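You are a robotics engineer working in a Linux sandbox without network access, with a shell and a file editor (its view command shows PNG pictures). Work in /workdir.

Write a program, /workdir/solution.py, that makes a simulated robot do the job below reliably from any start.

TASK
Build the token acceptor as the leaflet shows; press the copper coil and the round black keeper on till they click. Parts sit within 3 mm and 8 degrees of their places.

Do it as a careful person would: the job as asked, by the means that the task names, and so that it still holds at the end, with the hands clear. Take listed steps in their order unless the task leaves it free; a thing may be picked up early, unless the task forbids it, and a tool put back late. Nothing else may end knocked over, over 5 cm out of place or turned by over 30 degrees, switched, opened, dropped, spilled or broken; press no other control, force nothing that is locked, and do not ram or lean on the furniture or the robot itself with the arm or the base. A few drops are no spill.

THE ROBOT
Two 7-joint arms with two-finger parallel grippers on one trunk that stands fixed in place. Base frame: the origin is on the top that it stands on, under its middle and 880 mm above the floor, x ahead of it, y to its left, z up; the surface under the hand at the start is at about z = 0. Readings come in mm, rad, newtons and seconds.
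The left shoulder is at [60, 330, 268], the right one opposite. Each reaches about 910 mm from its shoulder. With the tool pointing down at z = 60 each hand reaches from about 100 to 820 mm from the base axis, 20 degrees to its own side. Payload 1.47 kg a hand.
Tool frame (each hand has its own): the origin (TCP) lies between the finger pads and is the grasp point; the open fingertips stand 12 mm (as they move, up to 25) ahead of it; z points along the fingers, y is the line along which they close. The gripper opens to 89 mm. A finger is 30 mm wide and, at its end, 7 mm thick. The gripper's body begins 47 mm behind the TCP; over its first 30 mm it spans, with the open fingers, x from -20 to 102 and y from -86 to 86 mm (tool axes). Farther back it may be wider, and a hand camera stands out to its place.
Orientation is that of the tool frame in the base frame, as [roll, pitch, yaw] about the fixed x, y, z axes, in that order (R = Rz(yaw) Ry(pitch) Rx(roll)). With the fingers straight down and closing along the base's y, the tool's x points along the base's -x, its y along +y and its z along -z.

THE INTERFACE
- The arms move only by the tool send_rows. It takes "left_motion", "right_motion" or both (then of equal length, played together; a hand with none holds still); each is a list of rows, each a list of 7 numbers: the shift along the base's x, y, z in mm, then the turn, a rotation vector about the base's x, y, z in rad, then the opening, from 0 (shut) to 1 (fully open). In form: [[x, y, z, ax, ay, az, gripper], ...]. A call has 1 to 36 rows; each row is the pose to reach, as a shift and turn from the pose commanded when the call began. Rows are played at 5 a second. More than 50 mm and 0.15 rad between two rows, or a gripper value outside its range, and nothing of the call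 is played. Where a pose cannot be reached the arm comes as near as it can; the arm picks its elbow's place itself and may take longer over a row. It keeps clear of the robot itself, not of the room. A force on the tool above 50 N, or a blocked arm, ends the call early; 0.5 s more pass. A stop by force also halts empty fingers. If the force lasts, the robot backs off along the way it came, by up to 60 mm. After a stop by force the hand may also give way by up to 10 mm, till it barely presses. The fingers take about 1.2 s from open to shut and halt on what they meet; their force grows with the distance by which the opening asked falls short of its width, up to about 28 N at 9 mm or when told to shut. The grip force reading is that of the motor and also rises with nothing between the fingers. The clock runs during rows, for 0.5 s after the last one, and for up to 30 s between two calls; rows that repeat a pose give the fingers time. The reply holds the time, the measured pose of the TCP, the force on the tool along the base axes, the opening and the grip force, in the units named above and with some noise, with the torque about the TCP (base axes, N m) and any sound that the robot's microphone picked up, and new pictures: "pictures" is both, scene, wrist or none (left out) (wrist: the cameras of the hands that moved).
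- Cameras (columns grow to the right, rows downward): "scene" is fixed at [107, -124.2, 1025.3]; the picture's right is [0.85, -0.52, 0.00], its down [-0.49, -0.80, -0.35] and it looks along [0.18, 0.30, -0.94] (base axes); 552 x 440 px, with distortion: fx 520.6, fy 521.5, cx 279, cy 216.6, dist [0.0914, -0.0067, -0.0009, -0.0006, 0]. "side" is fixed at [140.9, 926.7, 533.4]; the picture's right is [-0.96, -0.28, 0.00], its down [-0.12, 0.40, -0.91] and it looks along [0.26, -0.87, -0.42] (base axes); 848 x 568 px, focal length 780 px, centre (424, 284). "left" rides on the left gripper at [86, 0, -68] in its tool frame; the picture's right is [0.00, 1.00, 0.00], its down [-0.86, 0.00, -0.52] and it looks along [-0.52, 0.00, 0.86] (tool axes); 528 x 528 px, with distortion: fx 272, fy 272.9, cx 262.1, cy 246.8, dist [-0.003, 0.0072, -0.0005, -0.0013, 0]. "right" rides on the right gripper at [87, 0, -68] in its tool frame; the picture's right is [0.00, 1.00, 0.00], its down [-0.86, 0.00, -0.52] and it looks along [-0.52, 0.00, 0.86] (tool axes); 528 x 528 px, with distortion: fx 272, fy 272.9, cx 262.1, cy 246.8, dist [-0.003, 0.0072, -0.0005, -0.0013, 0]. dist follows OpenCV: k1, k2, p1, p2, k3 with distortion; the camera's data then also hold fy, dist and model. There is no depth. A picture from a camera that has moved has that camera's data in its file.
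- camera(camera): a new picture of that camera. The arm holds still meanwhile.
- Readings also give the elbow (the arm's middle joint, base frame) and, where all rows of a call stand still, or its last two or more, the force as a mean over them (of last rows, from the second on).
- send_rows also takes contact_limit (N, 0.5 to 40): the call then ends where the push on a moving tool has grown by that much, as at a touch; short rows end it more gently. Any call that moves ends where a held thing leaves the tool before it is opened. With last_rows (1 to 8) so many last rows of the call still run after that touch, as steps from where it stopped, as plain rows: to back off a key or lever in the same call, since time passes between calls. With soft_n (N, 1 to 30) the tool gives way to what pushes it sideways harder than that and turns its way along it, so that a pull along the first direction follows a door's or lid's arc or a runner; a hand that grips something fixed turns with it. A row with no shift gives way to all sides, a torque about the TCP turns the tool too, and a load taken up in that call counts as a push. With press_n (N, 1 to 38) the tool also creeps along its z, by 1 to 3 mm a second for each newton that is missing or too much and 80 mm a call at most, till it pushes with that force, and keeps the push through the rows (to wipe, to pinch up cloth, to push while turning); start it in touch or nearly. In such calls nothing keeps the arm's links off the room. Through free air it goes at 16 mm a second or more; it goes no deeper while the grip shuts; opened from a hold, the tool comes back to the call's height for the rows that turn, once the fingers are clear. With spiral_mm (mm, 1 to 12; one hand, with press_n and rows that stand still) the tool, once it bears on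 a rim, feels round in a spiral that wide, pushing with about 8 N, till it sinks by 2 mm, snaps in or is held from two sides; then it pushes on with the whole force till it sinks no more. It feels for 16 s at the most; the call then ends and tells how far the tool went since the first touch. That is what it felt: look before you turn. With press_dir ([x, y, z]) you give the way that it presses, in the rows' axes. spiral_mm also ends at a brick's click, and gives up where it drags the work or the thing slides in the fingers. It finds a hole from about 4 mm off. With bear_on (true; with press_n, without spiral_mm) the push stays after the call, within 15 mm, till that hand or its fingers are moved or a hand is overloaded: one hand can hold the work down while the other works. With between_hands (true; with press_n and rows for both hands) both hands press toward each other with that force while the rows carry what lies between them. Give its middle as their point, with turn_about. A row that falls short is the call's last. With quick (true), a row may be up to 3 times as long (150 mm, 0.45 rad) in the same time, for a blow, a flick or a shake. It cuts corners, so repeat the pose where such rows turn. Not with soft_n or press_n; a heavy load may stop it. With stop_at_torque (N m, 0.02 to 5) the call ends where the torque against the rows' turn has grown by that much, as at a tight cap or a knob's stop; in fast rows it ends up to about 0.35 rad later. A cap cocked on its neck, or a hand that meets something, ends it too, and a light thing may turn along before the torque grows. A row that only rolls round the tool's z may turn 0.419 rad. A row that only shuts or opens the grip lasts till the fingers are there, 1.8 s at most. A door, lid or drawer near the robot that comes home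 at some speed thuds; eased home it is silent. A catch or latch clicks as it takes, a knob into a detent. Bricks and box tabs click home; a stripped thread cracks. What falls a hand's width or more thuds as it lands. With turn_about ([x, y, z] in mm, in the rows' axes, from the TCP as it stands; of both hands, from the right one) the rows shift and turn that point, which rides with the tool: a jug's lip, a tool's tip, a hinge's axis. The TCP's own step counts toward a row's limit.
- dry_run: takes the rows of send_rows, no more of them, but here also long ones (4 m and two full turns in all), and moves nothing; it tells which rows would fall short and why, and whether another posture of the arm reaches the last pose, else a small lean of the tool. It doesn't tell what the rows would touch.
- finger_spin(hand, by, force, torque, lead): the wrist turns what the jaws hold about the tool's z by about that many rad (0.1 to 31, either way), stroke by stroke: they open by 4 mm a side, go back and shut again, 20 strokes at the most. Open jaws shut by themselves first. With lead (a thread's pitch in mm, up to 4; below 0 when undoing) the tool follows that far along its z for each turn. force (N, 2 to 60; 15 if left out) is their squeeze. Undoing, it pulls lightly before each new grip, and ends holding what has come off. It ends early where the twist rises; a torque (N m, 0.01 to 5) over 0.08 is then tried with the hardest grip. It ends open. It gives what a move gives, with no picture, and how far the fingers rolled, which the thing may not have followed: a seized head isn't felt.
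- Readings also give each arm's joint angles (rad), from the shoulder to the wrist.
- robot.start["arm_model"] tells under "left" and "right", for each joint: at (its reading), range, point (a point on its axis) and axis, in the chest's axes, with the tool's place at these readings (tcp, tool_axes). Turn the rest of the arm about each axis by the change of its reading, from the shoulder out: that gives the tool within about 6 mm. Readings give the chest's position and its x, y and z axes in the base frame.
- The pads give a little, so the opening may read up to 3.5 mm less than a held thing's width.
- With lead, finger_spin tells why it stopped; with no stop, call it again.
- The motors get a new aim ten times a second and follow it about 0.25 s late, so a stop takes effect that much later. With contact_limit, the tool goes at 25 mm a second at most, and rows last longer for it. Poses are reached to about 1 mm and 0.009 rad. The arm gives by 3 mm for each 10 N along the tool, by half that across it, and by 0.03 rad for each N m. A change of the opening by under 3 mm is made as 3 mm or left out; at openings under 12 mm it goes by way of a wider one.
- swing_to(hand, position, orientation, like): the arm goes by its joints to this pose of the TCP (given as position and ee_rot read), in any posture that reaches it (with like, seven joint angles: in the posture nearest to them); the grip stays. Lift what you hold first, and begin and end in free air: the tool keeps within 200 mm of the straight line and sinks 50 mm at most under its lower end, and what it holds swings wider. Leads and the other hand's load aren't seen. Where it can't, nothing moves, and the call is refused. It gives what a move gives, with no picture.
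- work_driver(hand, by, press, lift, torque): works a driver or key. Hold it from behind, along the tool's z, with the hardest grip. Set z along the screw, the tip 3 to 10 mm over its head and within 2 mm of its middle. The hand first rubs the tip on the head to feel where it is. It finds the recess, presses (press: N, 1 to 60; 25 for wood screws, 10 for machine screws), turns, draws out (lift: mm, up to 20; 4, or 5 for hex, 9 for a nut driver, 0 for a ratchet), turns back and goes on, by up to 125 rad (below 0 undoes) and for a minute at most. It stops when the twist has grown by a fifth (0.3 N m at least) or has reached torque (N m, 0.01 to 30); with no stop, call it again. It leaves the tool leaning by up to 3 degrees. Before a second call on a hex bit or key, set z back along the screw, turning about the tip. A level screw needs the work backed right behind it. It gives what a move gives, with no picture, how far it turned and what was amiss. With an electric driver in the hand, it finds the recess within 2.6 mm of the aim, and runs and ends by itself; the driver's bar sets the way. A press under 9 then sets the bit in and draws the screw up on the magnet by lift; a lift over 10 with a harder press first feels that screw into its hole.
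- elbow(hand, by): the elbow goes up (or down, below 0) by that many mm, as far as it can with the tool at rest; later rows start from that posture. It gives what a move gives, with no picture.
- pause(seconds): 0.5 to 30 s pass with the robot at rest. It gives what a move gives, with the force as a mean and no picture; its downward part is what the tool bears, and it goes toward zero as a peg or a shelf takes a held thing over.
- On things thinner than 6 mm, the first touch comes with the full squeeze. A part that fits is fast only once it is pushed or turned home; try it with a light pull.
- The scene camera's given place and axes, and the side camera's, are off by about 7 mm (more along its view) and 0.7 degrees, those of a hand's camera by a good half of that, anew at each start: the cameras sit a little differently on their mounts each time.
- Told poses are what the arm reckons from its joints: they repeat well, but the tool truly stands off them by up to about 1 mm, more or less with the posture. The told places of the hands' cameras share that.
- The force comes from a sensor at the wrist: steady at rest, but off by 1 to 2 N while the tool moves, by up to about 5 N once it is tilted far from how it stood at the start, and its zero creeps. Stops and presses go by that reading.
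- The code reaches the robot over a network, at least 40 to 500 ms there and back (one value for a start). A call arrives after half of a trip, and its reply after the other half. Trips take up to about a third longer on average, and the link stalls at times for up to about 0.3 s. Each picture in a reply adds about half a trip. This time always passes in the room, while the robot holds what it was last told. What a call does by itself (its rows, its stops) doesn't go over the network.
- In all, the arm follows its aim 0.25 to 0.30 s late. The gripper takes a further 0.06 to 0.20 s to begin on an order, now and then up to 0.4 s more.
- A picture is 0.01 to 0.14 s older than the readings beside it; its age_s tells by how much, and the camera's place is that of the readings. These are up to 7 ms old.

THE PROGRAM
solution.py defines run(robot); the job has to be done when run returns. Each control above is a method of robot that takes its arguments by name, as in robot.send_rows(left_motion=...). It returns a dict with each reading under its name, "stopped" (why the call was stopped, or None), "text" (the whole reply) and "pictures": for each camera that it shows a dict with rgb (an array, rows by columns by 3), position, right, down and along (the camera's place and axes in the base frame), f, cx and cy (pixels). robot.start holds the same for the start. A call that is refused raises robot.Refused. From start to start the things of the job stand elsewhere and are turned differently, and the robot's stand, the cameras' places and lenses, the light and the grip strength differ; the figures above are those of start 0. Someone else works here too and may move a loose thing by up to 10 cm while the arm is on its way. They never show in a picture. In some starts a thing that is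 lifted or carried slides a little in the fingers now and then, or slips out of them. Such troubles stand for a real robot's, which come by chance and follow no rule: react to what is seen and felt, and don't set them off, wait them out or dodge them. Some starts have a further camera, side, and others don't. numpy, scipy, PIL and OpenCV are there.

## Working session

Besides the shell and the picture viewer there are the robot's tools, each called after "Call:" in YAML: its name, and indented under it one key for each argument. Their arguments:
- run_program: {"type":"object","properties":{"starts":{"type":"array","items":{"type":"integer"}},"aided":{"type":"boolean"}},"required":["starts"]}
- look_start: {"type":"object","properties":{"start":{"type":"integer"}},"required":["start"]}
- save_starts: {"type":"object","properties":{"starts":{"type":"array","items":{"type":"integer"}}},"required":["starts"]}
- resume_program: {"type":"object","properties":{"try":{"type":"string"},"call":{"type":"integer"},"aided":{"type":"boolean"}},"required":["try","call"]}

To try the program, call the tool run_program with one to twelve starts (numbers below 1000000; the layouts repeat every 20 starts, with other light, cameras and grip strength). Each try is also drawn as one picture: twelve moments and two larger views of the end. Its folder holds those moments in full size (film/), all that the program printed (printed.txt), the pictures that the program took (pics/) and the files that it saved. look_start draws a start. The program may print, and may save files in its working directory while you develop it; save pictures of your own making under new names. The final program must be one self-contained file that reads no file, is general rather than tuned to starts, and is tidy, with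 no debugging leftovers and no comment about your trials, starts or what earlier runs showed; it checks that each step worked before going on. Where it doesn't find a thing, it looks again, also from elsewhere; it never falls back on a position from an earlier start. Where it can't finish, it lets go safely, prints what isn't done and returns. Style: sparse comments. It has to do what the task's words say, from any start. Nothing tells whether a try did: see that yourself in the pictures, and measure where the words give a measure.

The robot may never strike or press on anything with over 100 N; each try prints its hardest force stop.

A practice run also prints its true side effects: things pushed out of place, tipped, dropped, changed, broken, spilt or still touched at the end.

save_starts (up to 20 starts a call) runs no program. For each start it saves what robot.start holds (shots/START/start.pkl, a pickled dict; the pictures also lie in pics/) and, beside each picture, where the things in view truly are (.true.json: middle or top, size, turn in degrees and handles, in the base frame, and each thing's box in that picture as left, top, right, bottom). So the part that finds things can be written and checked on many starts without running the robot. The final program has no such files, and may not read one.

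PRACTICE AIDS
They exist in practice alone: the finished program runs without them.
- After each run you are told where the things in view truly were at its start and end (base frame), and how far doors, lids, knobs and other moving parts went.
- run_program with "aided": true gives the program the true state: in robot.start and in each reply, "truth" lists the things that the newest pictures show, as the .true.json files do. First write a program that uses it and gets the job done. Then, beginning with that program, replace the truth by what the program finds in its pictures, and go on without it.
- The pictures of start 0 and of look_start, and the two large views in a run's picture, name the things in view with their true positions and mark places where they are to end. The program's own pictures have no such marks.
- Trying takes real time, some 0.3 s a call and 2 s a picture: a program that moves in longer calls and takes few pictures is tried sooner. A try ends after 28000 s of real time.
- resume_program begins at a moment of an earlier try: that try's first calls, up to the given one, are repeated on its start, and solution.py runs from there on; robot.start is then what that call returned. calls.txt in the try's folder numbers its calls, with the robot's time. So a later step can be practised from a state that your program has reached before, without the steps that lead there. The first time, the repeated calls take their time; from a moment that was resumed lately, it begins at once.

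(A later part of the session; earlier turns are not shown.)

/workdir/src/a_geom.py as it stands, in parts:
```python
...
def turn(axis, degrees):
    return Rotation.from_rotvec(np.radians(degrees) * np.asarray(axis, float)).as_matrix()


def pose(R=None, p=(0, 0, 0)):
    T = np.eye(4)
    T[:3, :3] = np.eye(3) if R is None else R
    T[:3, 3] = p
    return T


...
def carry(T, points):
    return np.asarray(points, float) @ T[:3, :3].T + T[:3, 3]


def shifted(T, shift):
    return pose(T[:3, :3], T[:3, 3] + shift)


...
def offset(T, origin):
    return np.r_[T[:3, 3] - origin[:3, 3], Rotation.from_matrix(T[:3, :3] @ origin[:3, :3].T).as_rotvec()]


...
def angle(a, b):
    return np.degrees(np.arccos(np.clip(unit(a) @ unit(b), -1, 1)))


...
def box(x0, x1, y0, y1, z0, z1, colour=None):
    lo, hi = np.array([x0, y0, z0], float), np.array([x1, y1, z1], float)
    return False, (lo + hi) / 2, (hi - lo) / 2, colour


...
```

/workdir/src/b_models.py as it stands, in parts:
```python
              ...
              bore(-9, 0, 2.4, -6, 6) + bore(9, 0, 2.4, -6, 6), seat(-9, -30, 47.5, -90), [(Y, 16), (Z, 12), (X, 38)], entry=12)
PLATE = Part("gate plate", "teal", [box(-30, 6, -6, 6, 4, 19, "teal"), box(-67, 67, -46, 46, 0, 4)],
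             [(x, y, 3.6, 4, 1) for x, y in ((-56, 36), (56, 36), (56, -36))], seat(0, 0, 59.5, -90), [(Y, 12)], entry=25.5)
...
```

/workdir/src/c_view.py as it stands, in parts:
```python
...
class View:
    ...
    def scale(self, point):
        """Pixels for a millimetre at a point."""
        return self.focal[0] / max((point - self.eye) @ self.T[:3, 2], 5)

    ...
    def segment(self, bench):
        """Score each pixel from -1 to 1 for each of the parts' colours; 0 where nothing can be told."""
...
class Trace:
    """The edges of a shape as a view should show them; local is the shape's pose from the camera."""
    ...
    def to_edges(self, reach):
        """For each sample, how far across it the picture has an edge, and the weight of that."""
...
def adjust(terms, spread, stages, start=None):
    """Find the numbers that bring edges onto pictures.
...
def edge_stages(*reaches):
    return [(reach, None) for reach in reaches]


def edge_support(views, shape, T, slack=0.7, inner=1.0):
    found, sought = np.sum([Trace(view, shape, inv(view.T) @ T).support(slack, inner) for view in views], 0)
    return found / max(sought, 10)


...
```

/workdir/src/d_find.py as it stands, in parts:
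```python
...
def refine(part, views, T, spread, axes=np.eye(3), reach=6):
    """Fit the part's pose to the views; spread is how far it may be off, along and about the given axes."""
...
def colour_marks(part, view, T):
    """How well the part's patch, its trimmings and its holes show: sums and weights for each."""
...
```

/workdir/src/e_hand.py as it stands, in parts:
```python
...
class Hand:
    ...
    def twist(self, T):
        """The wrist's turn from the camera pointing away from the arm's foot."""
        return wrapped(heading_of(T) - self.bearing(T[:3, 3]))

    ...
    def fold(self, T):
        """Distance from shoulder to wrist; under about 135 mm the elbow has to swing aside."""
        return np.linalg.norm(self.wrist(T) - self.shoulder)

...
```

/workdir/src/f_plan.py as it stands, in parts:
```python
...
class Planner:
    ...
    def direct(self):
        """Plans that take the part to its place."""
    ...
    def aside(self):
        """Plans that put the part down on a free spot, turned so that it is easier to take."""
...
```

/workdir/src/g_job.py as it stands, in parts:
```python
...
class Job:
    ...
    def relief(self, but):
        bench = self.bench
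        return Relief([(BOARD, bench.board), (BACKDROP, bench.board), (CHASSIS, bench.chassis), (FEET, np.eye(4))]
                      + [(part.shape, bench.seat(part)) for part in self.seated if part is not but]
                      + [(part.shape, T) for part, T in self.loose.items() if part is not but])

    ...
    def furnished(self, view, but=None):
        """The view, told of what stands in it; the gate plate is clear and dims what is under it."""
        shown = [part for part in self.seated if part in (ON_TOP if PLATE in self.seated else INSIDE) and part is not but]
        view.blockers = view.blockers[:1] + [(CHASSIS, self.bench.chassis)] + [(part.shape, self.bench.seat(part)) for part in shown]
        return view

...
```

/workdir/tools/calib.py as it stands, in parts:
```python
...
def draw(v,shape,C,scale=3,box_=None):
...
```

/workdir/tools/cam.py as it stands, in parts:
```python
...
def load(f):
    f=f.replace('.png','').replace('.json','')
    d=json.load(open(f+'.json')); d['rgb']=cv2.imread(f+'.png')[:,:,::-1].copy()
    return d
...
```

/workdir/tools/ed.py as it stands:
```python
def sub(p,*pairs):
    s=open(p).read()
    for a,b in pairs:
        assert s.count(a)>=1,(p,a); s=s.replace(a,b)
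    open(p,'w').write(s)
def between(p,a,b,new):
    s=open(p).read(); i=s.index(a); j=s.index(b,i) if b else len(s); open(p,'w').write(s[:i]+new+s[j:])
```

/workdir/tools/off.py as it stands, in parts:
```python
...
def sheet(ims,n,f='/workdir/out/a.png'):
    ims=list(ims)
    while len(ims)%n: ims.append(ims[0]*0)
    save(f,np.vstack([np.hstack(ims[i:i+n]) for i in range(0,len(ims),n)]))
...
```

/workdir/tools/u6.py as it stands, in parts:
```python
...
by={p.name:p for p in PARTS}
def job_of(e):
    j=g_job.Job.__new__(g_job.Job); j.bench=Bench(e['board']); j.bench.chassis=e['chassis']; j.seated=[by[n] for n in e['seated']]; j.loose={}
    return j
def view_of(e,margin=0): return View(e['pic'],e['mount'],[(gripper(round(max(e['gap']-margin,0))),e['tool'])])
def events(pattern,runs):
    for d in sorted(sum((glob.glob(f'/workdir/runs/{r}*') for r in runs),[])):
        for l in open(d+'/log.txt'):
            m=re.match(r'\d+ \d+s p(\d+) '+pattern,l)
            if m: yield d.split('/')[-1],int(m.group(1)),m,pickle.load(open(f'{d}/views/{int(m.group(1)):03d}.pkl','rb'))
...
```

```bash
cd /workdir; cat > tools/u9.py <<'E'
from u6 import *
from f_plan import *
# u9.py RUN view part : offline plans for the part as it lay at that view
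class Fake:
    def __init__(s): s.start=pickle.load(open("/workdir/shots/0/start.pkl","rb"))
def hands():
    return Hand(Fake(),'left'),Hand(Fake(),'right')
def show(p,part):
    h=p.hand; print('F' if p.final else 'ASIDE','%.1f'%p.cost,h.side,'w%d g%d'%(p.width,p.gap),'pick tw%d lean%d fold%d'%(h.twist(p.pick),angle(p.pick[:3,2],-Z),h.fold(p.pick)),'rel tw%d lean%d'%(h.twist(p.release),angle(p.release[:3,2],-Z)),p.release[:3,3].round())
if __name__=='__main__':
    e=pickle.load(open(f'/workdir/runs/{sys.argv[1]}/views/{int(sys.argv[2]):03d}.pkl','rb'))
    part=[p for p in PARTS if sys.argv[3] in p.name][0]
    j=job_of(e); j.loose={by[n]:T for n,T in e['loose'].items()}; L,R=hands(); T=j.loose[part]; print(T[:3,3])
    t=time.time(); pl=Planner(part,T,j.bench,j.relief(part),{L if T[1,3]>0 else R:0})
    for p in pl.direct()[:6]: show(p,part)
    for p in pl.aside()[:6]: show(p,part)
    print(time.time()-t)
E
cd tools; export OMP_NUM_THREADS=1 OPENBLAS_NUM_THREADS=1; python u9.py 017_start5 24 rail; python u9.py 017_start1 42 switch
```

```text
[ 156.76 -256.69   15.93]
F 25.7 right w62 g77 pick tw41 lean29 fold118 rel tw109 lean25 [229. -58.  70.]
F 27.7 right w62 g77 pick tw39 lean29 fold125 rel tw-69 lean25 [235. -59.  70.]
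ASIDE 9.9 right w12 g27 pick tw-45 lean24 fold135 rel tw-118 lean42 [ 344. -388.   37.]
ASIDE 10.1 right w12 g27 pick tw-45 lean24 fold135 rel tw28 lean42 [ 314. -378.   37.]
ASIDE 10.2 right w12 g27 pick tw-45 lean24 fold135 rel tw-118 lean42 [ 329. -388.   37.]
ASIDE 10.5 right w12 g27 pick tw-45 lean24 fold135 rel tw-87 lean42 [ 318. -390.   37.]
ASIDE 10.5 right w12 g27 pick tw-45 lean24 fold135 rel tw-88 lean42 [ 333. -390.   37.]
ASIDE 10.7 right w12 g27 pick tw-45 lean24 fold135 rel tw28 lean42 [ 299. -378.   37.]
1.5878043174743652
[ 304.37 -330.68    6.87]
F 5.1 right w16 g31 pick tw-13 lean0 fold177 rel tw-138 lean0 [ 246. -119.   69.]
F 8.2 right w38 g53 pick tw75 lean0 fold172 rel tw-49 lean0 [ 248. -113.   68.]
F 8.7 right w16 g31 pick tw-13 lean12 fold233 rel tw-138 lean12 [ 246. -123.   71.]
F 9.1 right w16 g31 pick tw-13 lean12 fold127 rel tw-138 lean11 [ 246. -116.   71.]
F 10.9 right w38 g53 pick tw-104 lean0 fold172 rel tw130 lean0 [ 248. -113.   68.]
F 11.9 right w38 g53 pick tw75 lean12 fold164 rel tw-48 lean12 [ 250. -113.   70.]
ASIDE 2.5 right w16 g31 pick tw-13 lean0 fold175 rel tw-88 lean0 [ 349. -387.   27.]
ASIDE 2.5 right w16 g31 pick tw-13 lean0 fold175 rel tw-88 lean0 [ 349. -373.   27.]
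ASIDE 2.6 right w16 g31 pick tw-13 lean0 fold175 rel tw-58 lean0 [ 354. -357.   27.]
ASIDE 2.6 right w16 g31 pick tw-13 lean0 fold175 rel tw-58 lean0 [ 354. -342.   27.]
ASIDE 2.7 right w16 g31 pick tw-13 lean0 fold175 rel tw-118 lean0 [ 345. -386.   27.]
ASIDE 2.7 right w16 g31 pick tw-13 lean0 fold175 rel tw-118 lean0 [ 345. -371.   27.]
0.6449947357177734
```

```bash
cd /workdir/tools; export OMP_NUM_THREADS=1 OPENBLAS_NUM_THREADS=1; cat > u10.py <<'E'
from u6 import *
ims=[]
for run,n,m,e in events(r'in hand ([\d.-]+)',['014','015','016','017']):
    name,held=e['held']
    if name!='gate plate': continue
    part=by[name]; j=job_of(e); v=j.furnished(view_of(e,2)); at=e['tool']
    print(run,n,m.group(1),{k:e['truth'][name][k] for k in e['truth'].get(name,{}) if k in('middle','top','turn','tilt','size','turn_deg')}, (at@held)[:3,3])
    if (run,n) in (('017_start6',48),) or len(ims)<3: ims.append(draw(v,[(part.shape,at@held)],(60,60,468,400),2))
print(e['truth'].get('gate plate'))
sheet(ims[:3]+ims[-1:],2)
E
python u10.py
```

```text
014_start11 44 44 {'size': [134.0, 92.0, 19.0], 'tilt': 0} [255.61 -79.16  96.87]
014_start14 44 44 {'size': [134.0, 92.0, 19.0], 'tilt': 0} [254.63 -79.87  96.66]
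016_start0 55 55 {'size': [134.0, 92.0, 19.0], 'tilt': 0} [255.82  69.42  97.3 ]
016_start2 58 58 {'size': [134.0, 92.0, 19.0], 'tilt': 0} [255.61 -79.02  96.53]
016_start7 53 53 {'size': [134.0, 92.0, 19.0], 'tilt': 0} [255.47  19.26  97.3 ]
016_start9 63 63 {'size': [134.0, 92.0, 19.0], 'tilt': 4} [255.23  19.02  96.91]
016_start9 64 64 {'size': [134.0, 92.0, 19.0], 'tilt': 1} [254.44  19.93  99.72]
017_start3 49 49 {'size': [134.0, 92.0, 19.0], 'tilt': 0} [254.84 -79.96  96.79]
017_start4 52 52 {'size': [134.0, 92.0, 19.0], 'tilt': 0} [255.29 -78.97  97.21]
017_start6 48 48 {'size': [134.0, 92.0, 19.0], 'tilt': 3} [254.47  19.35  97.21]
017_start6 49 49 {'size': [134.0, 92.0, 19.0], 'tilt': 2} [254.9   19.42  95.18]
017_start8 47 47 {'size': [134.0, 92.0, 19.0], 'tilt': 0} [253.87 -79.61  96.75]
{'name': 'gate plate', 'centre': [255.0, -80.0, 69.0], 'size': [134.0, 92.0, 19.0], 'yaw': -90.0, 'tilt': 0, 'foot_top_z': [59.0, 78.0]}
```

View /workdir/out/a.png

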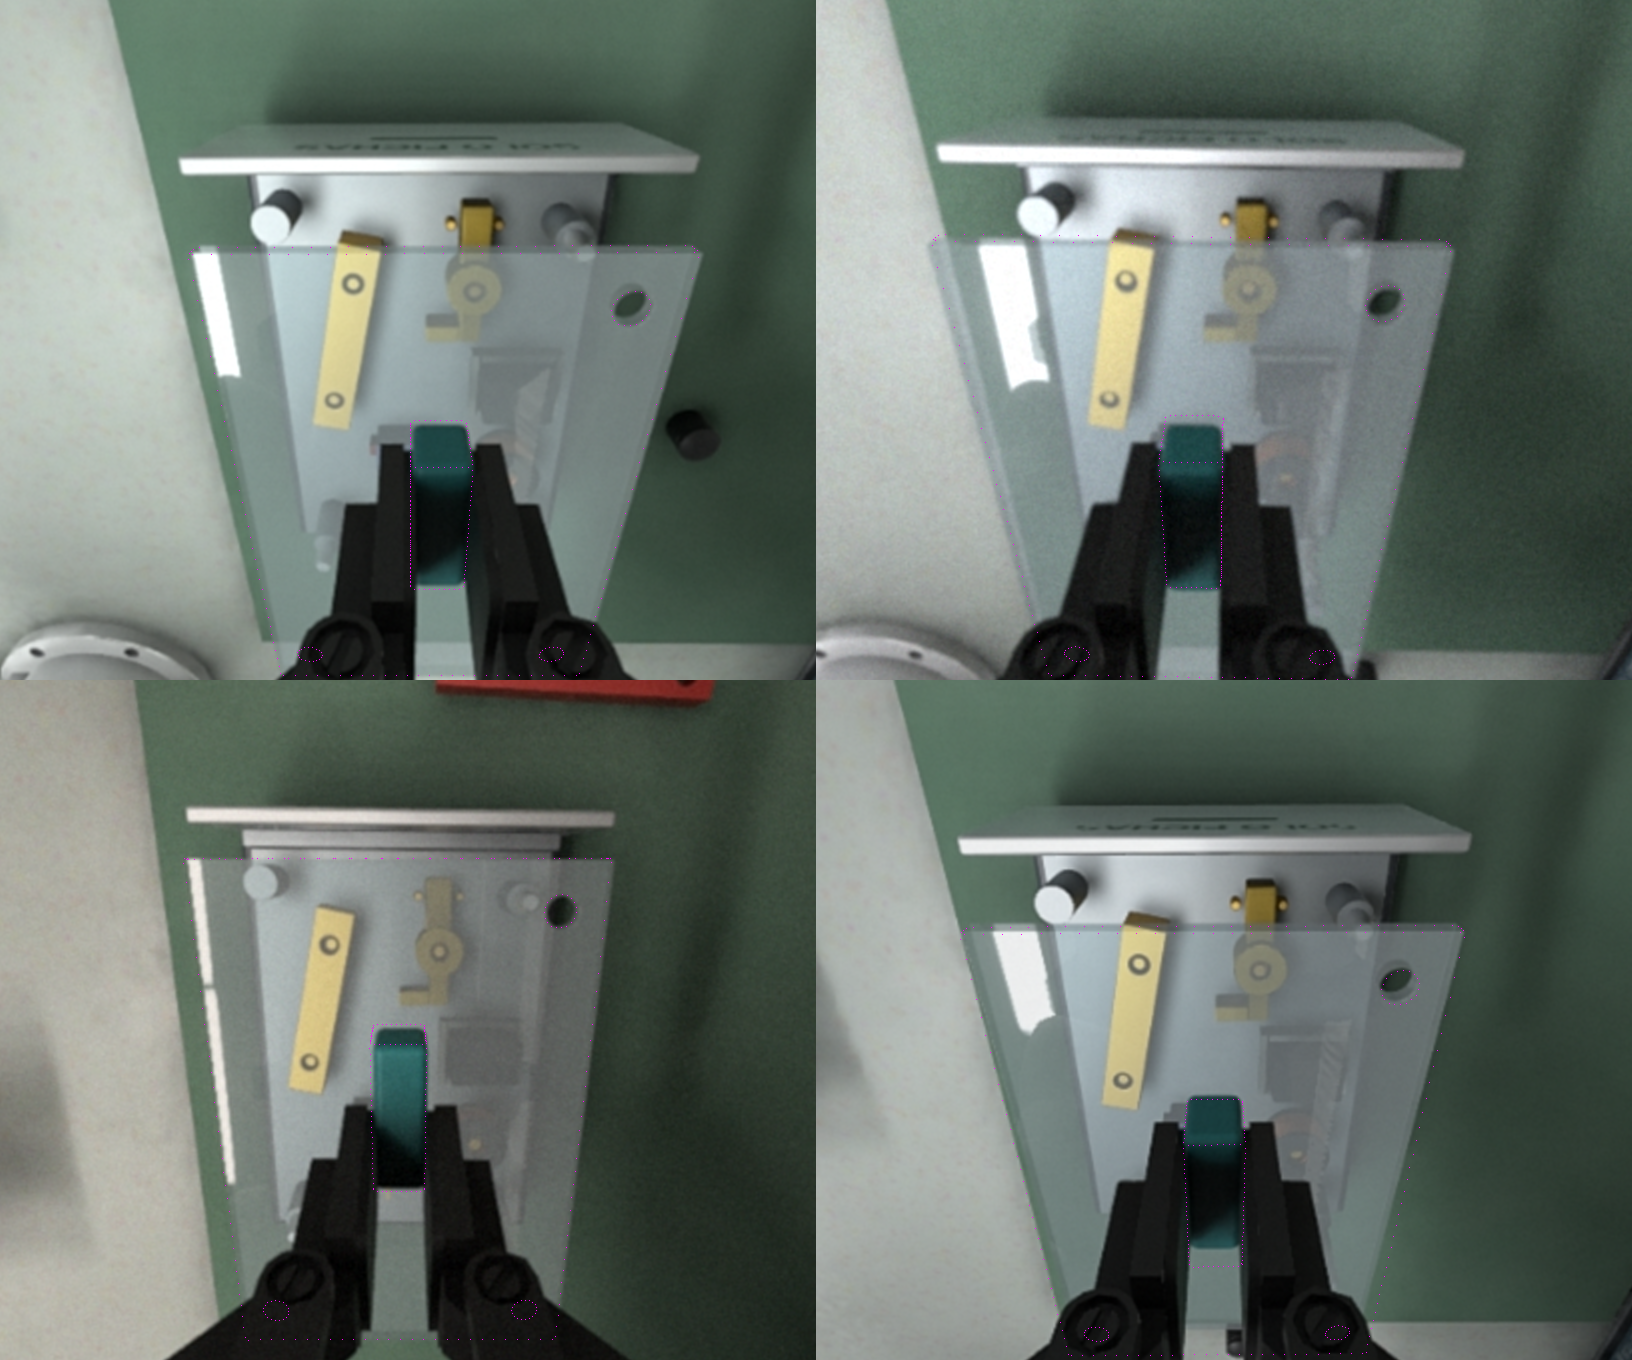

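```bash
cd /workdir/tools; export OMP_NUM_THREADS=1 OPENBLAS_NUM_THREADS=1; cat > u11.py <<'E'
from u6 import *
ims=[]
for run,n in (('017_start6',48),('016_start9',63),('014_start14',44)):
    e=pickle.load(open(f'/workdir/runs/{run}/views/{n:03d}.pkl','rb')); name,held=e['held']; part=by[name]
    j=job_of(e); v=j.furnished(view_of(e,2)); v.segment(j.bench); at=e['tool']
    print(run,e['truth'][name],'expected centre',carry(at@held,[0,0,9.5]))
    for s in (-2,0,1,2,3,4,5,6,8):
        best=[]
        for deg in (-6,-3,0,3,6):
            pivot=pose(p=part.centre(held)*[0,1,1])
            start=shifted(pivot@pose(turn(Y,deg))@inv(pivot)@held,s*Z)
            centre=part.centre(at@start); T0=at@start; axes=at[:3,:3]
            def moved(x):
                R = Rotation.from_rotvec(axes @ x[3:]).as_matrix()
                return pose(R @ T0[:3, :3], centre + axes @ x[:3] + R @ (T0[:3, 3] - centre))
            T=moved(adjust([(v,part.shape,lambda x: inv(v.T)@moved(x))],(1.5,0.3,0.02,0.01,0.04,0.02),edge_stages(5,4,3,2.5,2,1.5)))
            best.append((edge_support([v],part.shape,T,1.1,0.5),colour_marks(part,v,T)[0,0],offset(inv(at)@T,held),T))
        b=max(best,key=lambda b:b[0]+b[1]); print(s,'%.2f %.2f'%b[:2],z_dev.fmt(b[2]),carry(b[3],[0,0,9.5]))
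        if s==4 or s==0: ims.append(draw(v,[(part.shape,b[3])],(60,60,468,400),2))
sheet(ims[:4],2)
E
python u11.py
```

```text
017_start6 {'name': 'gate plate', 'centre': [254.0, 20.0, 102.0], 'size': [134.0, 92.0, 19.0], 'yaw': -90.0, 'tilt': 3, 'foot_top_z': [89.0, 115.0]} expected centre [254.51  19.34 106.71]
-2 0.52 0.07 [-0.4  0.8 -2.7][-0.9 -3.4 -1.2] [255.15  19.47 109.41]
0 0.65 0.15 [ 0.3  0.  -0.1][-0.5 -0.5 -0.2] [254.45  19.69 106.79]
1 0.70 0.17 [ 0.2 -0.3  1.1][0.1 0.3 0.1] [254.26  19.52 105.61]
2 0.77 0.17 [ 0.4 -0.6  2.3][0.7 1.6 0.5] [254.03  19.48 104.41]
3 0.70 0.19 [ 0.7 -0.4  3.6][0.2 3.2 0.2] [254.12  19.53 103.07]
4 0.71 0.19 [ 0.8 -0.1  4.8][-0.3  4.1 -0. ] [254.31  19.47 101.88]
5 0.75 0.19 [-0.2  0.5  5.5][-1.1  2.5 -0.2] [254.81  18.71 101.18]
6 0.72 0.17 [-0.2  0.5  6.6][-1.   3.3 -0.1] [254.81  18.56 100.06]
8 0.54 0.10 [ 0.4 -0.1  9.2][-0.1  6.   0.4] [254.38  18.71  97.48]
016_start9 {'name': 'gate plate', 'centre': [255.0, 19.0, 101.0], 'size': [134.0, 92.0, 19.0], 'yaw': -90.0, 'tilt': 4, 'foot_top_z': [86.0, 115.0]} expected centre [255.18  19.01 106.41]
-2 0.55 0.12 [ 1.2 -1.2 -1.9][2.  0.3 0.4] [254.3   20.11 108.35]
0 0.63 0.18 [ 1.4 -1.3  0.5][2.  2.7 0.5] [254.27  20.   105.87]
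1 0.60 0.19 [ 1.1 -0.9  1.6][1.6 2.8 0.4] [254.55  19.67 104.83]
2 0.60 0.19 [ 0.9 -0.6  2.6][1.  3.1 0.3] [254.77  19.39 103.76]
3 0.62 0.20 [ 0.4 -0.1  3.6][0.6 2.8 0.2] [255.17  19.   102.84]
4 0.69 0.20 [0.6 0.1 4.8][ 0.1  3.8 -0. ] [255.32  18.94 101.64]
5 0.69 0.21 [0.7 0.4 5.9][-0.7  4.8 -0.4] [255.48  18.91 100.44]
6 0.73 0.21 [-0.2  0.8  6.7][-0.7  3.6 -0.1] [255.89  18.28  99.68]
8 0.48 0.21 [-2.3  0.3  8. ][-0.2 -0.2 -0.3] [255.5   16.74  98.44]
014_start14 {'name': 'gate plate', 'centre': [255.0, -80.0, 107.0], 'size': [134.0, 92.0, 19.0], 'yaw': -90.0, 'tilt': 0, 'foot_top_z': [97.0, 117.0]} expected centre [254.65 -79.9  106.16]
-2 0.74 0.11 [-0.1  0.1 -2.1][ 0.2 -0.3 -0.1] [254.77 -79.92 108.23]
0 0.70 0.13 [-0.7  0.6 -0. ][-0.6 -0.2 -0.2] [255.16 -80.55 106.19]
1 0.68 0.10 [-0.6  0.9  1.2][-1.1  0.8 -0.4] [255.35 -80.67 104.98]
2 0.59 0.05 [0.2 0.1 2.8][-0.2  3.9 -0.1] [254.76 -80.32 103.35]
3 0.59 0.04 [0.2 0.1 3.9][0.1 4.6 0.1] [254.77 -80.46 102.2 ]
4 0.51 0.03 [ 0.4 -0.   5.2][0.1 5.9 0.1] [254.66 -80.44 100.94]
5 0.51 0.03 [-0.3 -0.3  5.7][-0.   3.4  1.6] [254.36 -80.76 100.45]
6 0.42 0.02 [-0.3 -0.2  6.5][0.7 2.3 0.8] [254.54 -80.55  99.68]
8 0.32 0.04 [-0.   0.2  9. ][-0.1  4.8  0.3] [254.81 -80.65  97.17]
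```

View /workdir/out/a.png

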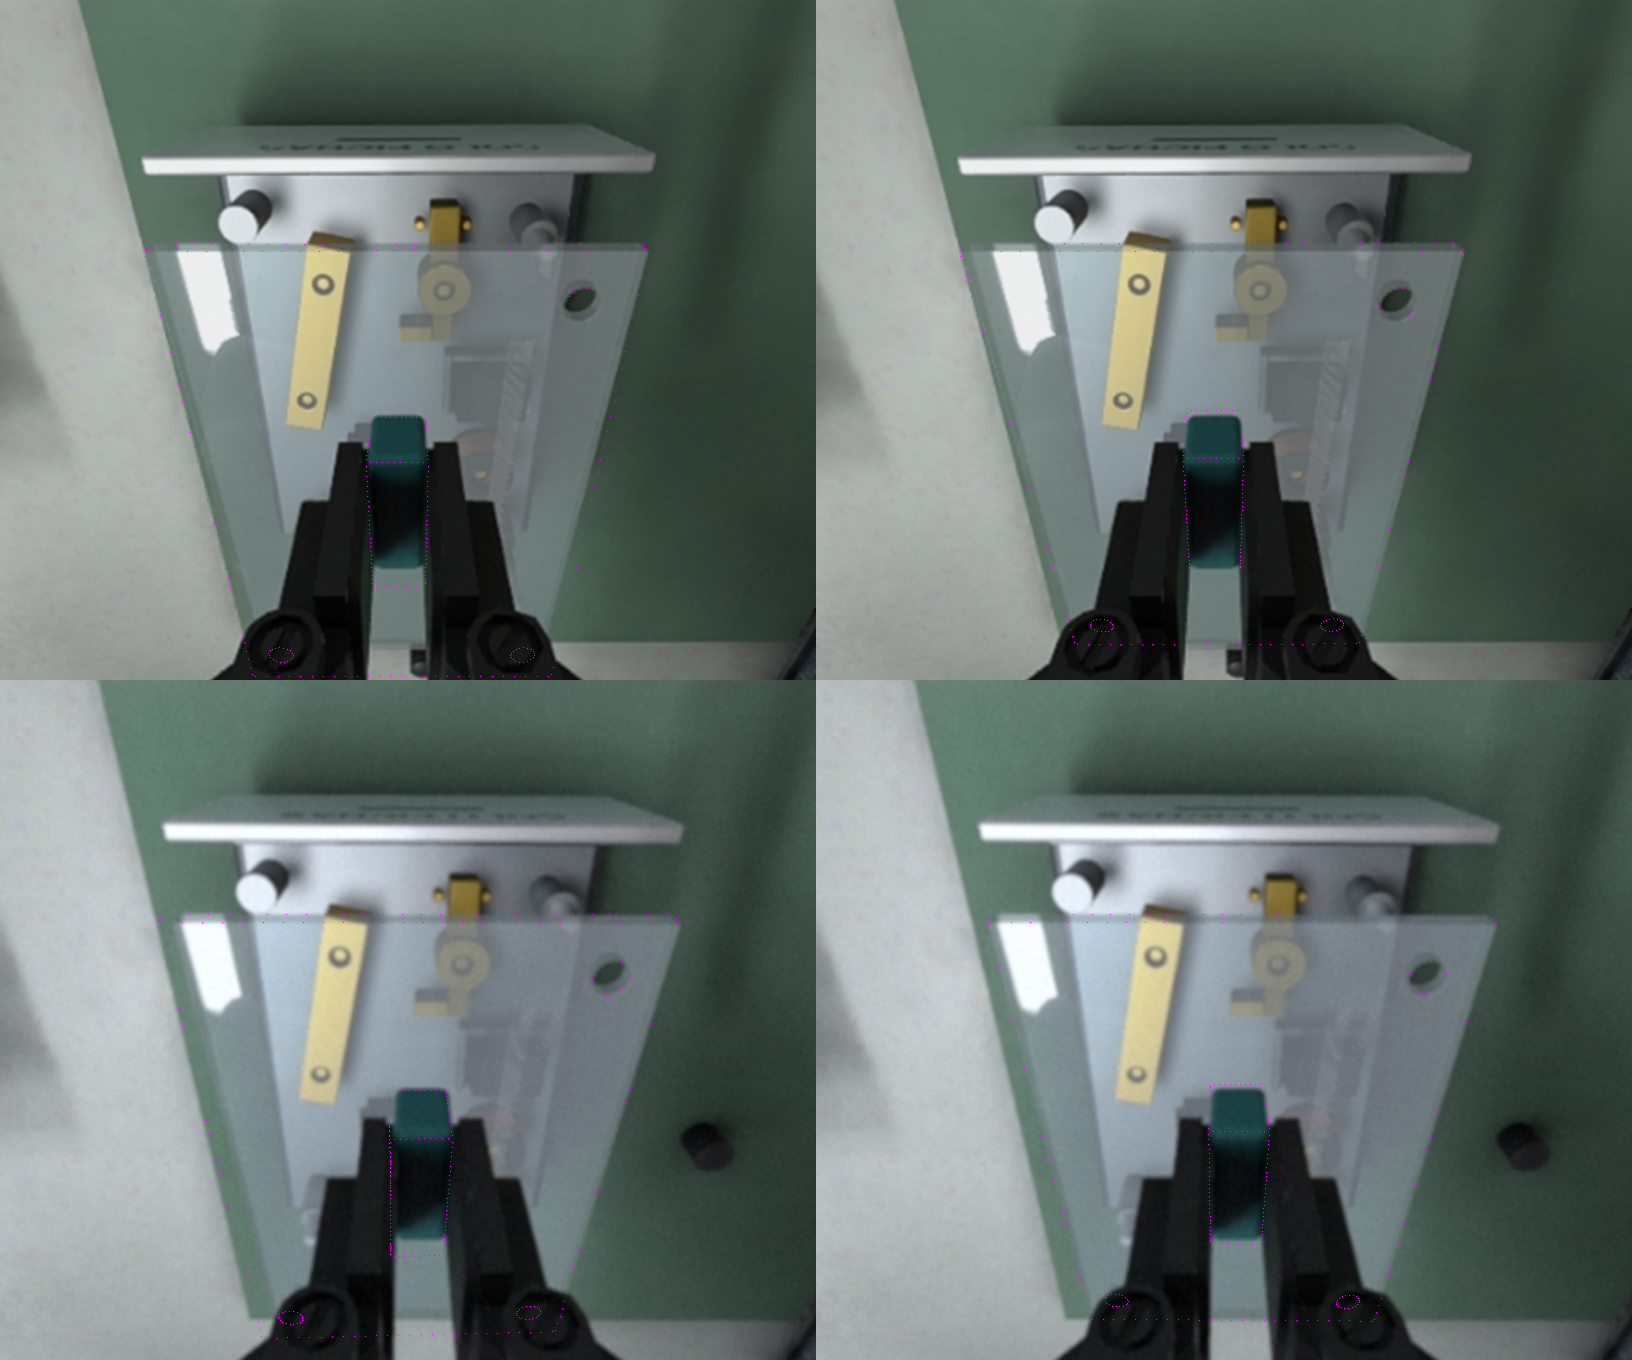

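```bash
cd /workdir/tools; export OMP_NUM_THREADS=1 OPENBLAS_NUM_THREADS=1; cat > u12.py <<'E'
from u6 import *
res={}
for run,n,m,e in events(r'in hand ([\d.-]+)',['014','016','017']):
    name,held=e['held']
    if name!='gate plate' or e['truth'][name]['tilt']>0: continue
    part=by[name]; j=job_of(e); v=j.furnished(view_of(e,2)); at=e['tool']
    T=refine(part,[v],at@held,(0.15,0.3,1.0,0.004,0.004,0.01),at[:3,:3],0)
    print(run,z_dev.fmt(offset(inv(at)@T,held)),carry(T,[0,0,9.5]),e['truth'][name]['centre'],e['truth'][name]['foot_top_z'],'centre in tool',part.centre(held),'%.2f'%edge_support([v],part.shape,T,1.1,0.5))
    tr=Trace(v,part.shape,inv(v.T)@T); sh,w=tr.to_edges(5)
    for i,p in enumerate(tr.points):
        key=(int(tr.owners[i]),)+tuple(('%g'%p[k] if abs(tr.outward[i][k])>0.1 else '*') for k in range(3)) if tr.owners[i]>=0 else (-1,)
        res.setdefault(key,{}).setdefault(run,[]).append((sh[i]/v.scale(carry(T,p)),w[i]))
for k,v in sorted(res.items()):
    print(k,' '.join('%5.2f/%.1f/%d'%(np.median(np.array(a)[:,0]),np.mean(np.array(a)[:,1]),len(a)) for a in v.values()))
E
python u12.py
```

```text
014_start11 [ 0.1  0.3 -0.1][-0.2 -0.2  0.2] [255.91 -79.07 106.51] [256.0, -80.0, 106.0] [96.0, 116.0] centre in tool [ 0.05 -0.08 20.11] 0.75
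014_start14 [-0.1  0.1 -1.7][ 0.1 -0.1 -0. ] [254.73 -79.96 107.87] [255.0, -80.0, 107.0] [97.0, 117.0] centre in tool [ 0.04  0.03 20.45] 0.76
016_start0 [-0.1  0.5 -0.1][-0.2 -0.   0.2] [256.27  69.31 106.83] [256.0, 70.0, 107.0] [97.0, 116.0] centre in tool [12.6  -0.01 25.21] 0.76
016_start2 [-0.1  0.1  0. ][-0.1 -0.2  0.4] [255.65 -79.12 106.02] [255.0, -80.0, 106.0] [96.0, 116.0] centre in tool [-0.1  -0.09 20.01] 0.77
016_start7 [ 0.3 -0.3 -0.9][ 0.4  0.1 -0.5] [255.21  19.55 107.68] [255.0, 20.0, 106.0] [97.0, 116.0] centre in tool [-0.33  0.02 19.76] 0.70
017_start3 [-0.1  0.4 -0.1][-0.  -0.1  0. ] [255.22 -80.02 106.44] [255.0, -81.0, 106.0] [96.0, 115.0] centre in tool [ 0.04 -0.02 20.31] 0.73
017_start4 [0.1 0.1 0. ][ 0.  -0.1  0.4] [255.38 -78.92 106.68] [255.0, -79.0, 106.0] [96.0, 116.0] centre in tool [-0.18 -0.02 20.38] 0.81
017_start8 [ 0.2 -0.2 -1.2][ 0.3  0.  -0. ] [253.72 -79.42 107.49] [255.0, -80.0, 106.0] [96.0, 116.0] centre in tool [ 0.02  0.   19.47] 0.75
(-1,)  0.08/1.0/19  0.12/0.9/19  0.51/1.0/19  0.14/1.0/19  0.22/1.0/19  0.14/0.9/19  0.11/1.0/19  0.19/1.0/19
(0, '*', '-6', '19')  0.02/1.0/2 -0.09/0.9/2 -0.09/1.0/12  0.06/1.0/2 -0.50/1.0/2 -0.13/1.0/2 -0.11/1.0/2 -0.54/1.0/2
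(0, '*', '-6', '4') -0.50/0.9/3 -1.09/1.0/1
(0, '*', '6', '19') -0.31/0.9/2  0.08/0.7/2 -0.19/1.0/12 -0.27/0.7/2 -0.15/0.8/2 -0.18/0.7/2 -0.04/0.9/2 -0.03/0.9/2
(0, '*', '6', '4') -0.67/1.0/2 -0.59/1.0/3
(0, '-30', '*', '19')  0.10/0.2/10 -0.94/0.6/10 -0.21/0.9/10  0.13/0.3/10 -0.38/0.9/10  0.46/0.3/10  0.36/0.3/10 -0.82/0.9/10
(0, '-30', '*', '4') -0.95/1.0/10 -0.85/1.0/10 -0.73/1.0/10 -1.00/1.0/10  0.02/1.0/10 -0.96/1.0/10 -0.78/1.0/10 -0.62/1.0/10
(0, '-30', '-6', '*') -0.13/0.9/12 -0.48/1.0/12 -0.54/1.0/12 -0.23/1.0/12 -0.31/1.0/12 -0.44/1.0/12 -0.28/1.0/12 -0.51/1.0/12
(0, '-30', '6', '*') -0.42/1.0/12 -0.15/0.9/12 -0.52/1.0/12 -0.29/1.0/12  0.03/1.0/12 -0.23/1.0/12 -0.16/0.9/12  0.12/1.0/12
(0, '6', '*', '19') -0.86/1.0/7 -0.83/1.0/7 -0.85/1.0/8 -0.71/1.0/8 -2.07/1.0/8 -0.94/1.0/8 -0.80/1.0/8 -1.43/1.0/8
(1, '*', '-46', '4')  0.01/0.8/24  0.04/1.0/23 -0.07/1.0/24 -0.05/0.9/23  0.22/1.0/22 -0.02/1.0/24  0.09/1.0/24  0.18/1.0/22
(1, '*', '46', '4')  0.05/1.0/23 -0.00/1.0/23  0.01/1.0/24  0.04/1.0/23 -0.19/1.0/23  0.01/1.0/24  0.06/1.0/24  0.00/1.0/23
(1, '-67', '*', '0')  0.03/0.9/27  0.02/1.0/27 -0.01/0.9/27 -0.07/0.9/27 -0.01/1.0/27 -0.05/0.9/27 -0.00/1.0/27 -0.01/1.0/27
(1, '-67', '*', '4') -0.00/1.0/27  0.02/0.9/27 -0.00/0.9/27  0.09/1.0/27  0.72/1.0/27  0.01/0.9/27  0.04/1.0/27  0.19/1.0/27
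(1, '-67', '-46', '*') -0.84/1.0/3 -0.10/0.4/3 -0.00/1.0/3 -0.85/1.0/3 -0.65/1.0/3 -0.12/0.4/3 -0.14/0.8/3 -0.95/1.0/3
(1, '-67', '46', '*') -0.14/0.4/3 -0.31/1.0/3  0.03/1.0/3 -0.23/1.0/3  0.13/1.0/3 -0.28/1.0/3 -0.12/1.0/3 -0.14/1.0/3
(1, '67', '*', '4')  0.06/1.0/4  0.03/1.0/4  0.08/0.2/4  0.21/1.0/4 -1.32/1.0/5  0.09/1.0/4 -0.06/1.0/5 -0.90/1.0/5
```

```bash
cd /workdir; python - <<'E'
import sys; sys.path.insert(0,'tools')
from ed import *
sub('src/b_models.py',('box(-30, 6, -6, 6, 4, 19, "teal")','box(-29.4, 5.4, -5.7, 5.7, 4.6, 18.4, "teal")'))
E
cd tools; export OMP_NUM_THREADS=1 OPENBLAS_NUM_THREADS=1; python u12.py | cut -c1-170; python u11.py
```

```text
014_start11 [ 0.1  0.3 -0.2][-0.1 -0.2  0.2] [255.9  -79.06 106.56] [256.0, -80.0, 106.0] [96.0, 116.0] centre in tool [ 0.05 -0.08 20.11] 0.87
014_start14 [-0.1  0.1 -1.7][ 0.1 -0.1 -0. ] [254.74 -79.96 107.89] [255.0, -80.0, 107.0] [97.0, 117.0] centre in tool [ 0.04  0.03 20.45] 0.87
016_start0 [-0.1  0.5 -0.1][-0.2 -0.1  0.2] [256.28  69.33 106.84] [256.0, 70.0, 107.0] [97.0, 116.0] centre in tool [12.6  -0.01 25.21] 0.89
016_start2 [-0.1  0.1 -0.2][-0.  -0.2  0.4] [255.67 -79.1  106.18] [255.0, -80.0, 106.0] [96.0, 116.0] centre in tool [-0.1  -0.09 20.01] 0.86
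016_start7 [ 0.4 -0.3  0.5][ 0.  -0.   0.1] [255.21  19.69 106.32] [255.0, 20.0, 106.0] [97.0, 116.0] centre in tool [-0.33  0.02 19.76] 0.87
017_start3 [-0.1  0.4 -0.2][-0.  -0.1  0. ] [255.23 -80.03 106.44] [255.0, -81.0, 106.0] [96.0, 115.0] centre in tool [ 0.04 -0.02 20.31] 0.85
017_start4 [ 0.1  0.1 -0. ][ 0.  -0.1  0.4] [255.39 -78.91 106.74] [255.0, -79.0, 106.0] [96.0, 116.0] centre in tool [-0.18 -0.02 20.38] 0.91
017_start8 [ 0.   0.  -0.5][ 0.   0.1 -0. ] [253.95 -79.61 106.72] [255.0, -80.0, 106.0] [96.0, 116.0] centre in tool [ 0.02  0.   19.47] 0.85
(-1,)  0.08/1.0/19  0.11/0.9/19  0.52/1.0/19  0.15/1.0/19  0.05/1.0/19  0.16/0.9/19  0.13/1.0/19  0.16/1.0/19
(0, '*', '-5.7', '18.4')  0.29/1.0/2  0.33/1.0/1  0.26/1.0/12  0.45/1.0/1  0.44/1.0/1  0.34/1.0/1  0.28/1.0/1  0.17/1.0/1
(0, '*', '-5.7', '4.6') -0.13/1.0/2 -0.26/1.0/1 -0.07/1.0/1
(0, '*', '5.7', '18.4')  0.11/1.0/1  0.48/1.0/1  0.12/1.0/12 -0.84/0.8/1  0.31/1.0/1  0.48/0.9/1  0.31/1.0/1  0.31/1.0/1
(0, '*', '5.7', '4.6') -0.20/1.0/2 -0.22/1.0/2
(0, '-29.4', '*', '18.4') -1.39/0.6/10 -1.36/0.9/10  0.12/1.0/10 -1.21/0.7/10 -1.36/0.8/10  0.33/0.3/10  0.07/0.5/10 -1.08/0.9/10
(0, '-29.4', '*', '4.6') -0.08/1.0/10  0.01/1.0/10  0.00/1.0/10 -0.08/1.0/10 -0.04/1.0/10 -0.11/1.0/10  0.08/1.0/10 -0.06/1.0/10
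(0, '-29.4', '-5.7', '*')  0.14/1.0/12 -0.09/1.0/12 -0.10/1.0/12  0.12/1.0/12  0.19/1.0/12 -0.05/1.0/12  0.06/1.0/12 -0.11/1.0/12
(0, '-29.4', '5.7', '*') -0.03/1.0/12  0.14/1.0/12 -0.14/1.0/12  0.06/1.0/12  0.07/1.0/12  0.06/1.0/12  0.21/1.0/12  0.27/1.0/12
(0, '5.4', '*', '18.4')  0.01/1.0/7  0.04/1.0/8  0.03/1.0/9  0.07/1.0/8  0.07/1.0/9 -0.04/1.0/9  0.07/1.0/8  0.00/1.0/8
(1, '*', '-46', '4') -0.03/0.8/24  0.03/1.0/23 -0.06/1.0/24 -0.09/0.9/23  1.18/1.0/23 -0.02/1.0/24  0.07/1.0/24  0.85/1.0/23
(1, '*', '46', '4')  0.04/1.0/23 -0.02/1.0/23  0.02/1.0/24  0.01/1.0/23  0.06/1.0/23  0.00/1.0/24  0.05/1.0/24  0.01/1.0/23
(1, '-67', '*', '0')  0.04/0.9/27  0.02/1.0/27  0.01/0.9/27 -0.03/0.9/27  0.01/1.0/27 -0.04/0.9/27 -0.02/1.0/27 -0.08/1.0/27
(1, '-67', '*', '4')  0.01/1.0/27  0.03/0.9/27 -0.02/0.9/27  0.11/1.0/27  0.19/1.0/27  0.02/0.9/27  0.02/1.0/27  0.07/1.0/27
(1, '-67', '-46', '*') -0.86/1.0/3 -0.09/0.4/3 -0.02/1.0/3 -0.79/1.0/3 -0.84/1.0/3 -0.10/0.4/3 -0.16/0.8/3 -1.30/1.0/3
(1, '-67', '46', '*') -0.12/0.4/3 -0.32/1.0/3  0.02/1.0/3 -0.24/1.0/3  0.00/1.0/3 -0.28/1.0/3 -0.13/1.0/3 -0.16/1.0/3
(1, '67', '*', '4')  0.03/1.0/4  0.01/1.0/4  0.02/0.2/4  0.03/1.0/4 -0.04/1.0/4  0.09/1.0/4 -0.13/1.0/5 -0.14/1.0/5
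017_start6 {'name': 'gate plate', 'centre': [254.0, 20.0, 102.0], 'size': [134.0, 92.0, 19.0], 'yaw': -90.0, 'tilt': 3, 'foot_top_z': [89.0, 115.0]} expected centre [254.51  19.34 106.71]
-2 0.54 0.06 [ 0.   0.1 -2.7][-0.3 -3.3 -0.2] [254.54  19.9  109.41]
0 0.63 0.12 [ 0.2  0.  -0.1][-0.5 -0.5 -0.2] [254.47  19.66 106.79]
1 0.68 0.15 [ 0.3 -0.2  1.1][0.1 0.4 0.1] [254.29  19.55 105.61]
2 0.80 0.19 [ 0.5 -0.6  2.3][0.8 1.7 0.5] [254.08  19.53 104.38]
3 0.81 0.20 [ 0.8 -0.3  3.7][0.3 3.2 0.2] [254.2   19.57 103.03]
4 0.80 0.20 [ 0.3 -0.1  4.6][-0.2  3.   0.1] [254.36  19.15 102.12]
5 0.73 0.17 [0.3 0.3 5.7][-0.9  3.7 -0.2] [254.6   19.02 100.94]
6 0.74 0.14 [-0.2  0.5  6.6][-1.   3.3 -0.1] [254.82  18.59 100.04]
8 0.53 0.10 [ 0.7 -0.1  9.3][-0.2  6.8  0.3] [254.34  18.95  97.33]
016_start9 {'name': 'gate plate', 'centre': [255.0, 19.0, 101.0], 'size': [134.0, 92.0, 19.0], 'yaw': -90.0, 'tilt': 4, 'foot_top_z': [86.0, 115.0]} expected centre [255.18  19.01 106.41]
-2 0.54 0.06 [ 1.2 -1.2 -1.9][2.  0.3 0.4] [254.35  20.1  108.35]
0 0.55 0.15 [ 1.3 -1.1  0.4][2.1 2.3 0.6] [254.39  19.88 105.95]
1 0.60 0.18 [ 1.  -0.7  1.5][2.  2.4 0.6] [254.79  19.57 104.93]
2 0.64 0.21 [ 0.8 -0.4  2.6][1.4 2.7 0.4] [254.99  19.34 103.85]
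3 0.70 0.22 [ 0.5 -0.1  3.6][0.7 2.9 0.3] [255.21  19.05 102.82]
4 0.82 0.22 [0.5 0.2 4.8][0.2 3.7 0. ] [255.38  18.92 101.62]
5 0.74 0.22 [-0.   0.5  5.7][-0.5  3.2 -0.1] [255.61  18.45 100.73]
6 0.73 0.20 [-0.2  0.7  6.7][-1.   3.4 -0.2] [255.76  18.23  99.71]
8 0.60 0.13 [-0.4  0.2  8.9][0.1 4.6 0.1] [255.44  17.91  97.48]
014_start14 {'name': 'gate plate', 'centre': [255.0, -80.0, 107.0], 'size': [134.0, 92.0, 19.0], 'yaw': -90.0, 'tilt': 0, 'foot_top_z': [97.0, 117.0]} expected centre [254.65 -79.9  106.16]
-2 0.85 0.09 [ 0.   0.1 -2. ][ 0.2 -0.2 -0.1] [254.78 -79.86 108.21]
0 0.69 0.10 [-0.8  0.6 -0.1][-0.7 -0.6 -0.2] [255.1  -80.62 106.3 ]
1 0.69 0.06 [-0.5  0.8  1.2][-1.4  1.1 -0.5] [255.24 -80.6  104.93]
2 0.60 0.04 [0.2 0.1 2.8][ 0.   3.9 -0.1] [254.79 -80.33 103.36]
3 0.60 0.04 [0.2 0.1 3.9][0.1 4.7 0.1] [254.73 -80.43 102.19]
4 0.53 0.05 [-2.4  0.6  3.3][-0.2 -3.4 -1.2] [255.19 -81.68 102.86]
5 0.53 0.03 [-0.3 -0.4  5.7][-0.3  3.5  1.5] [254.2  -80.74 100.45]
6 0.43 0.03 [-0.3 -0.3  6.5][0.5 2.4 0.7] [254.43 -80.53  99.67]
8 0.32 0.05 [0.8 0.2 9.2][-0.1  6.2 -0.1] [254.8  -80.09  96.87]
```

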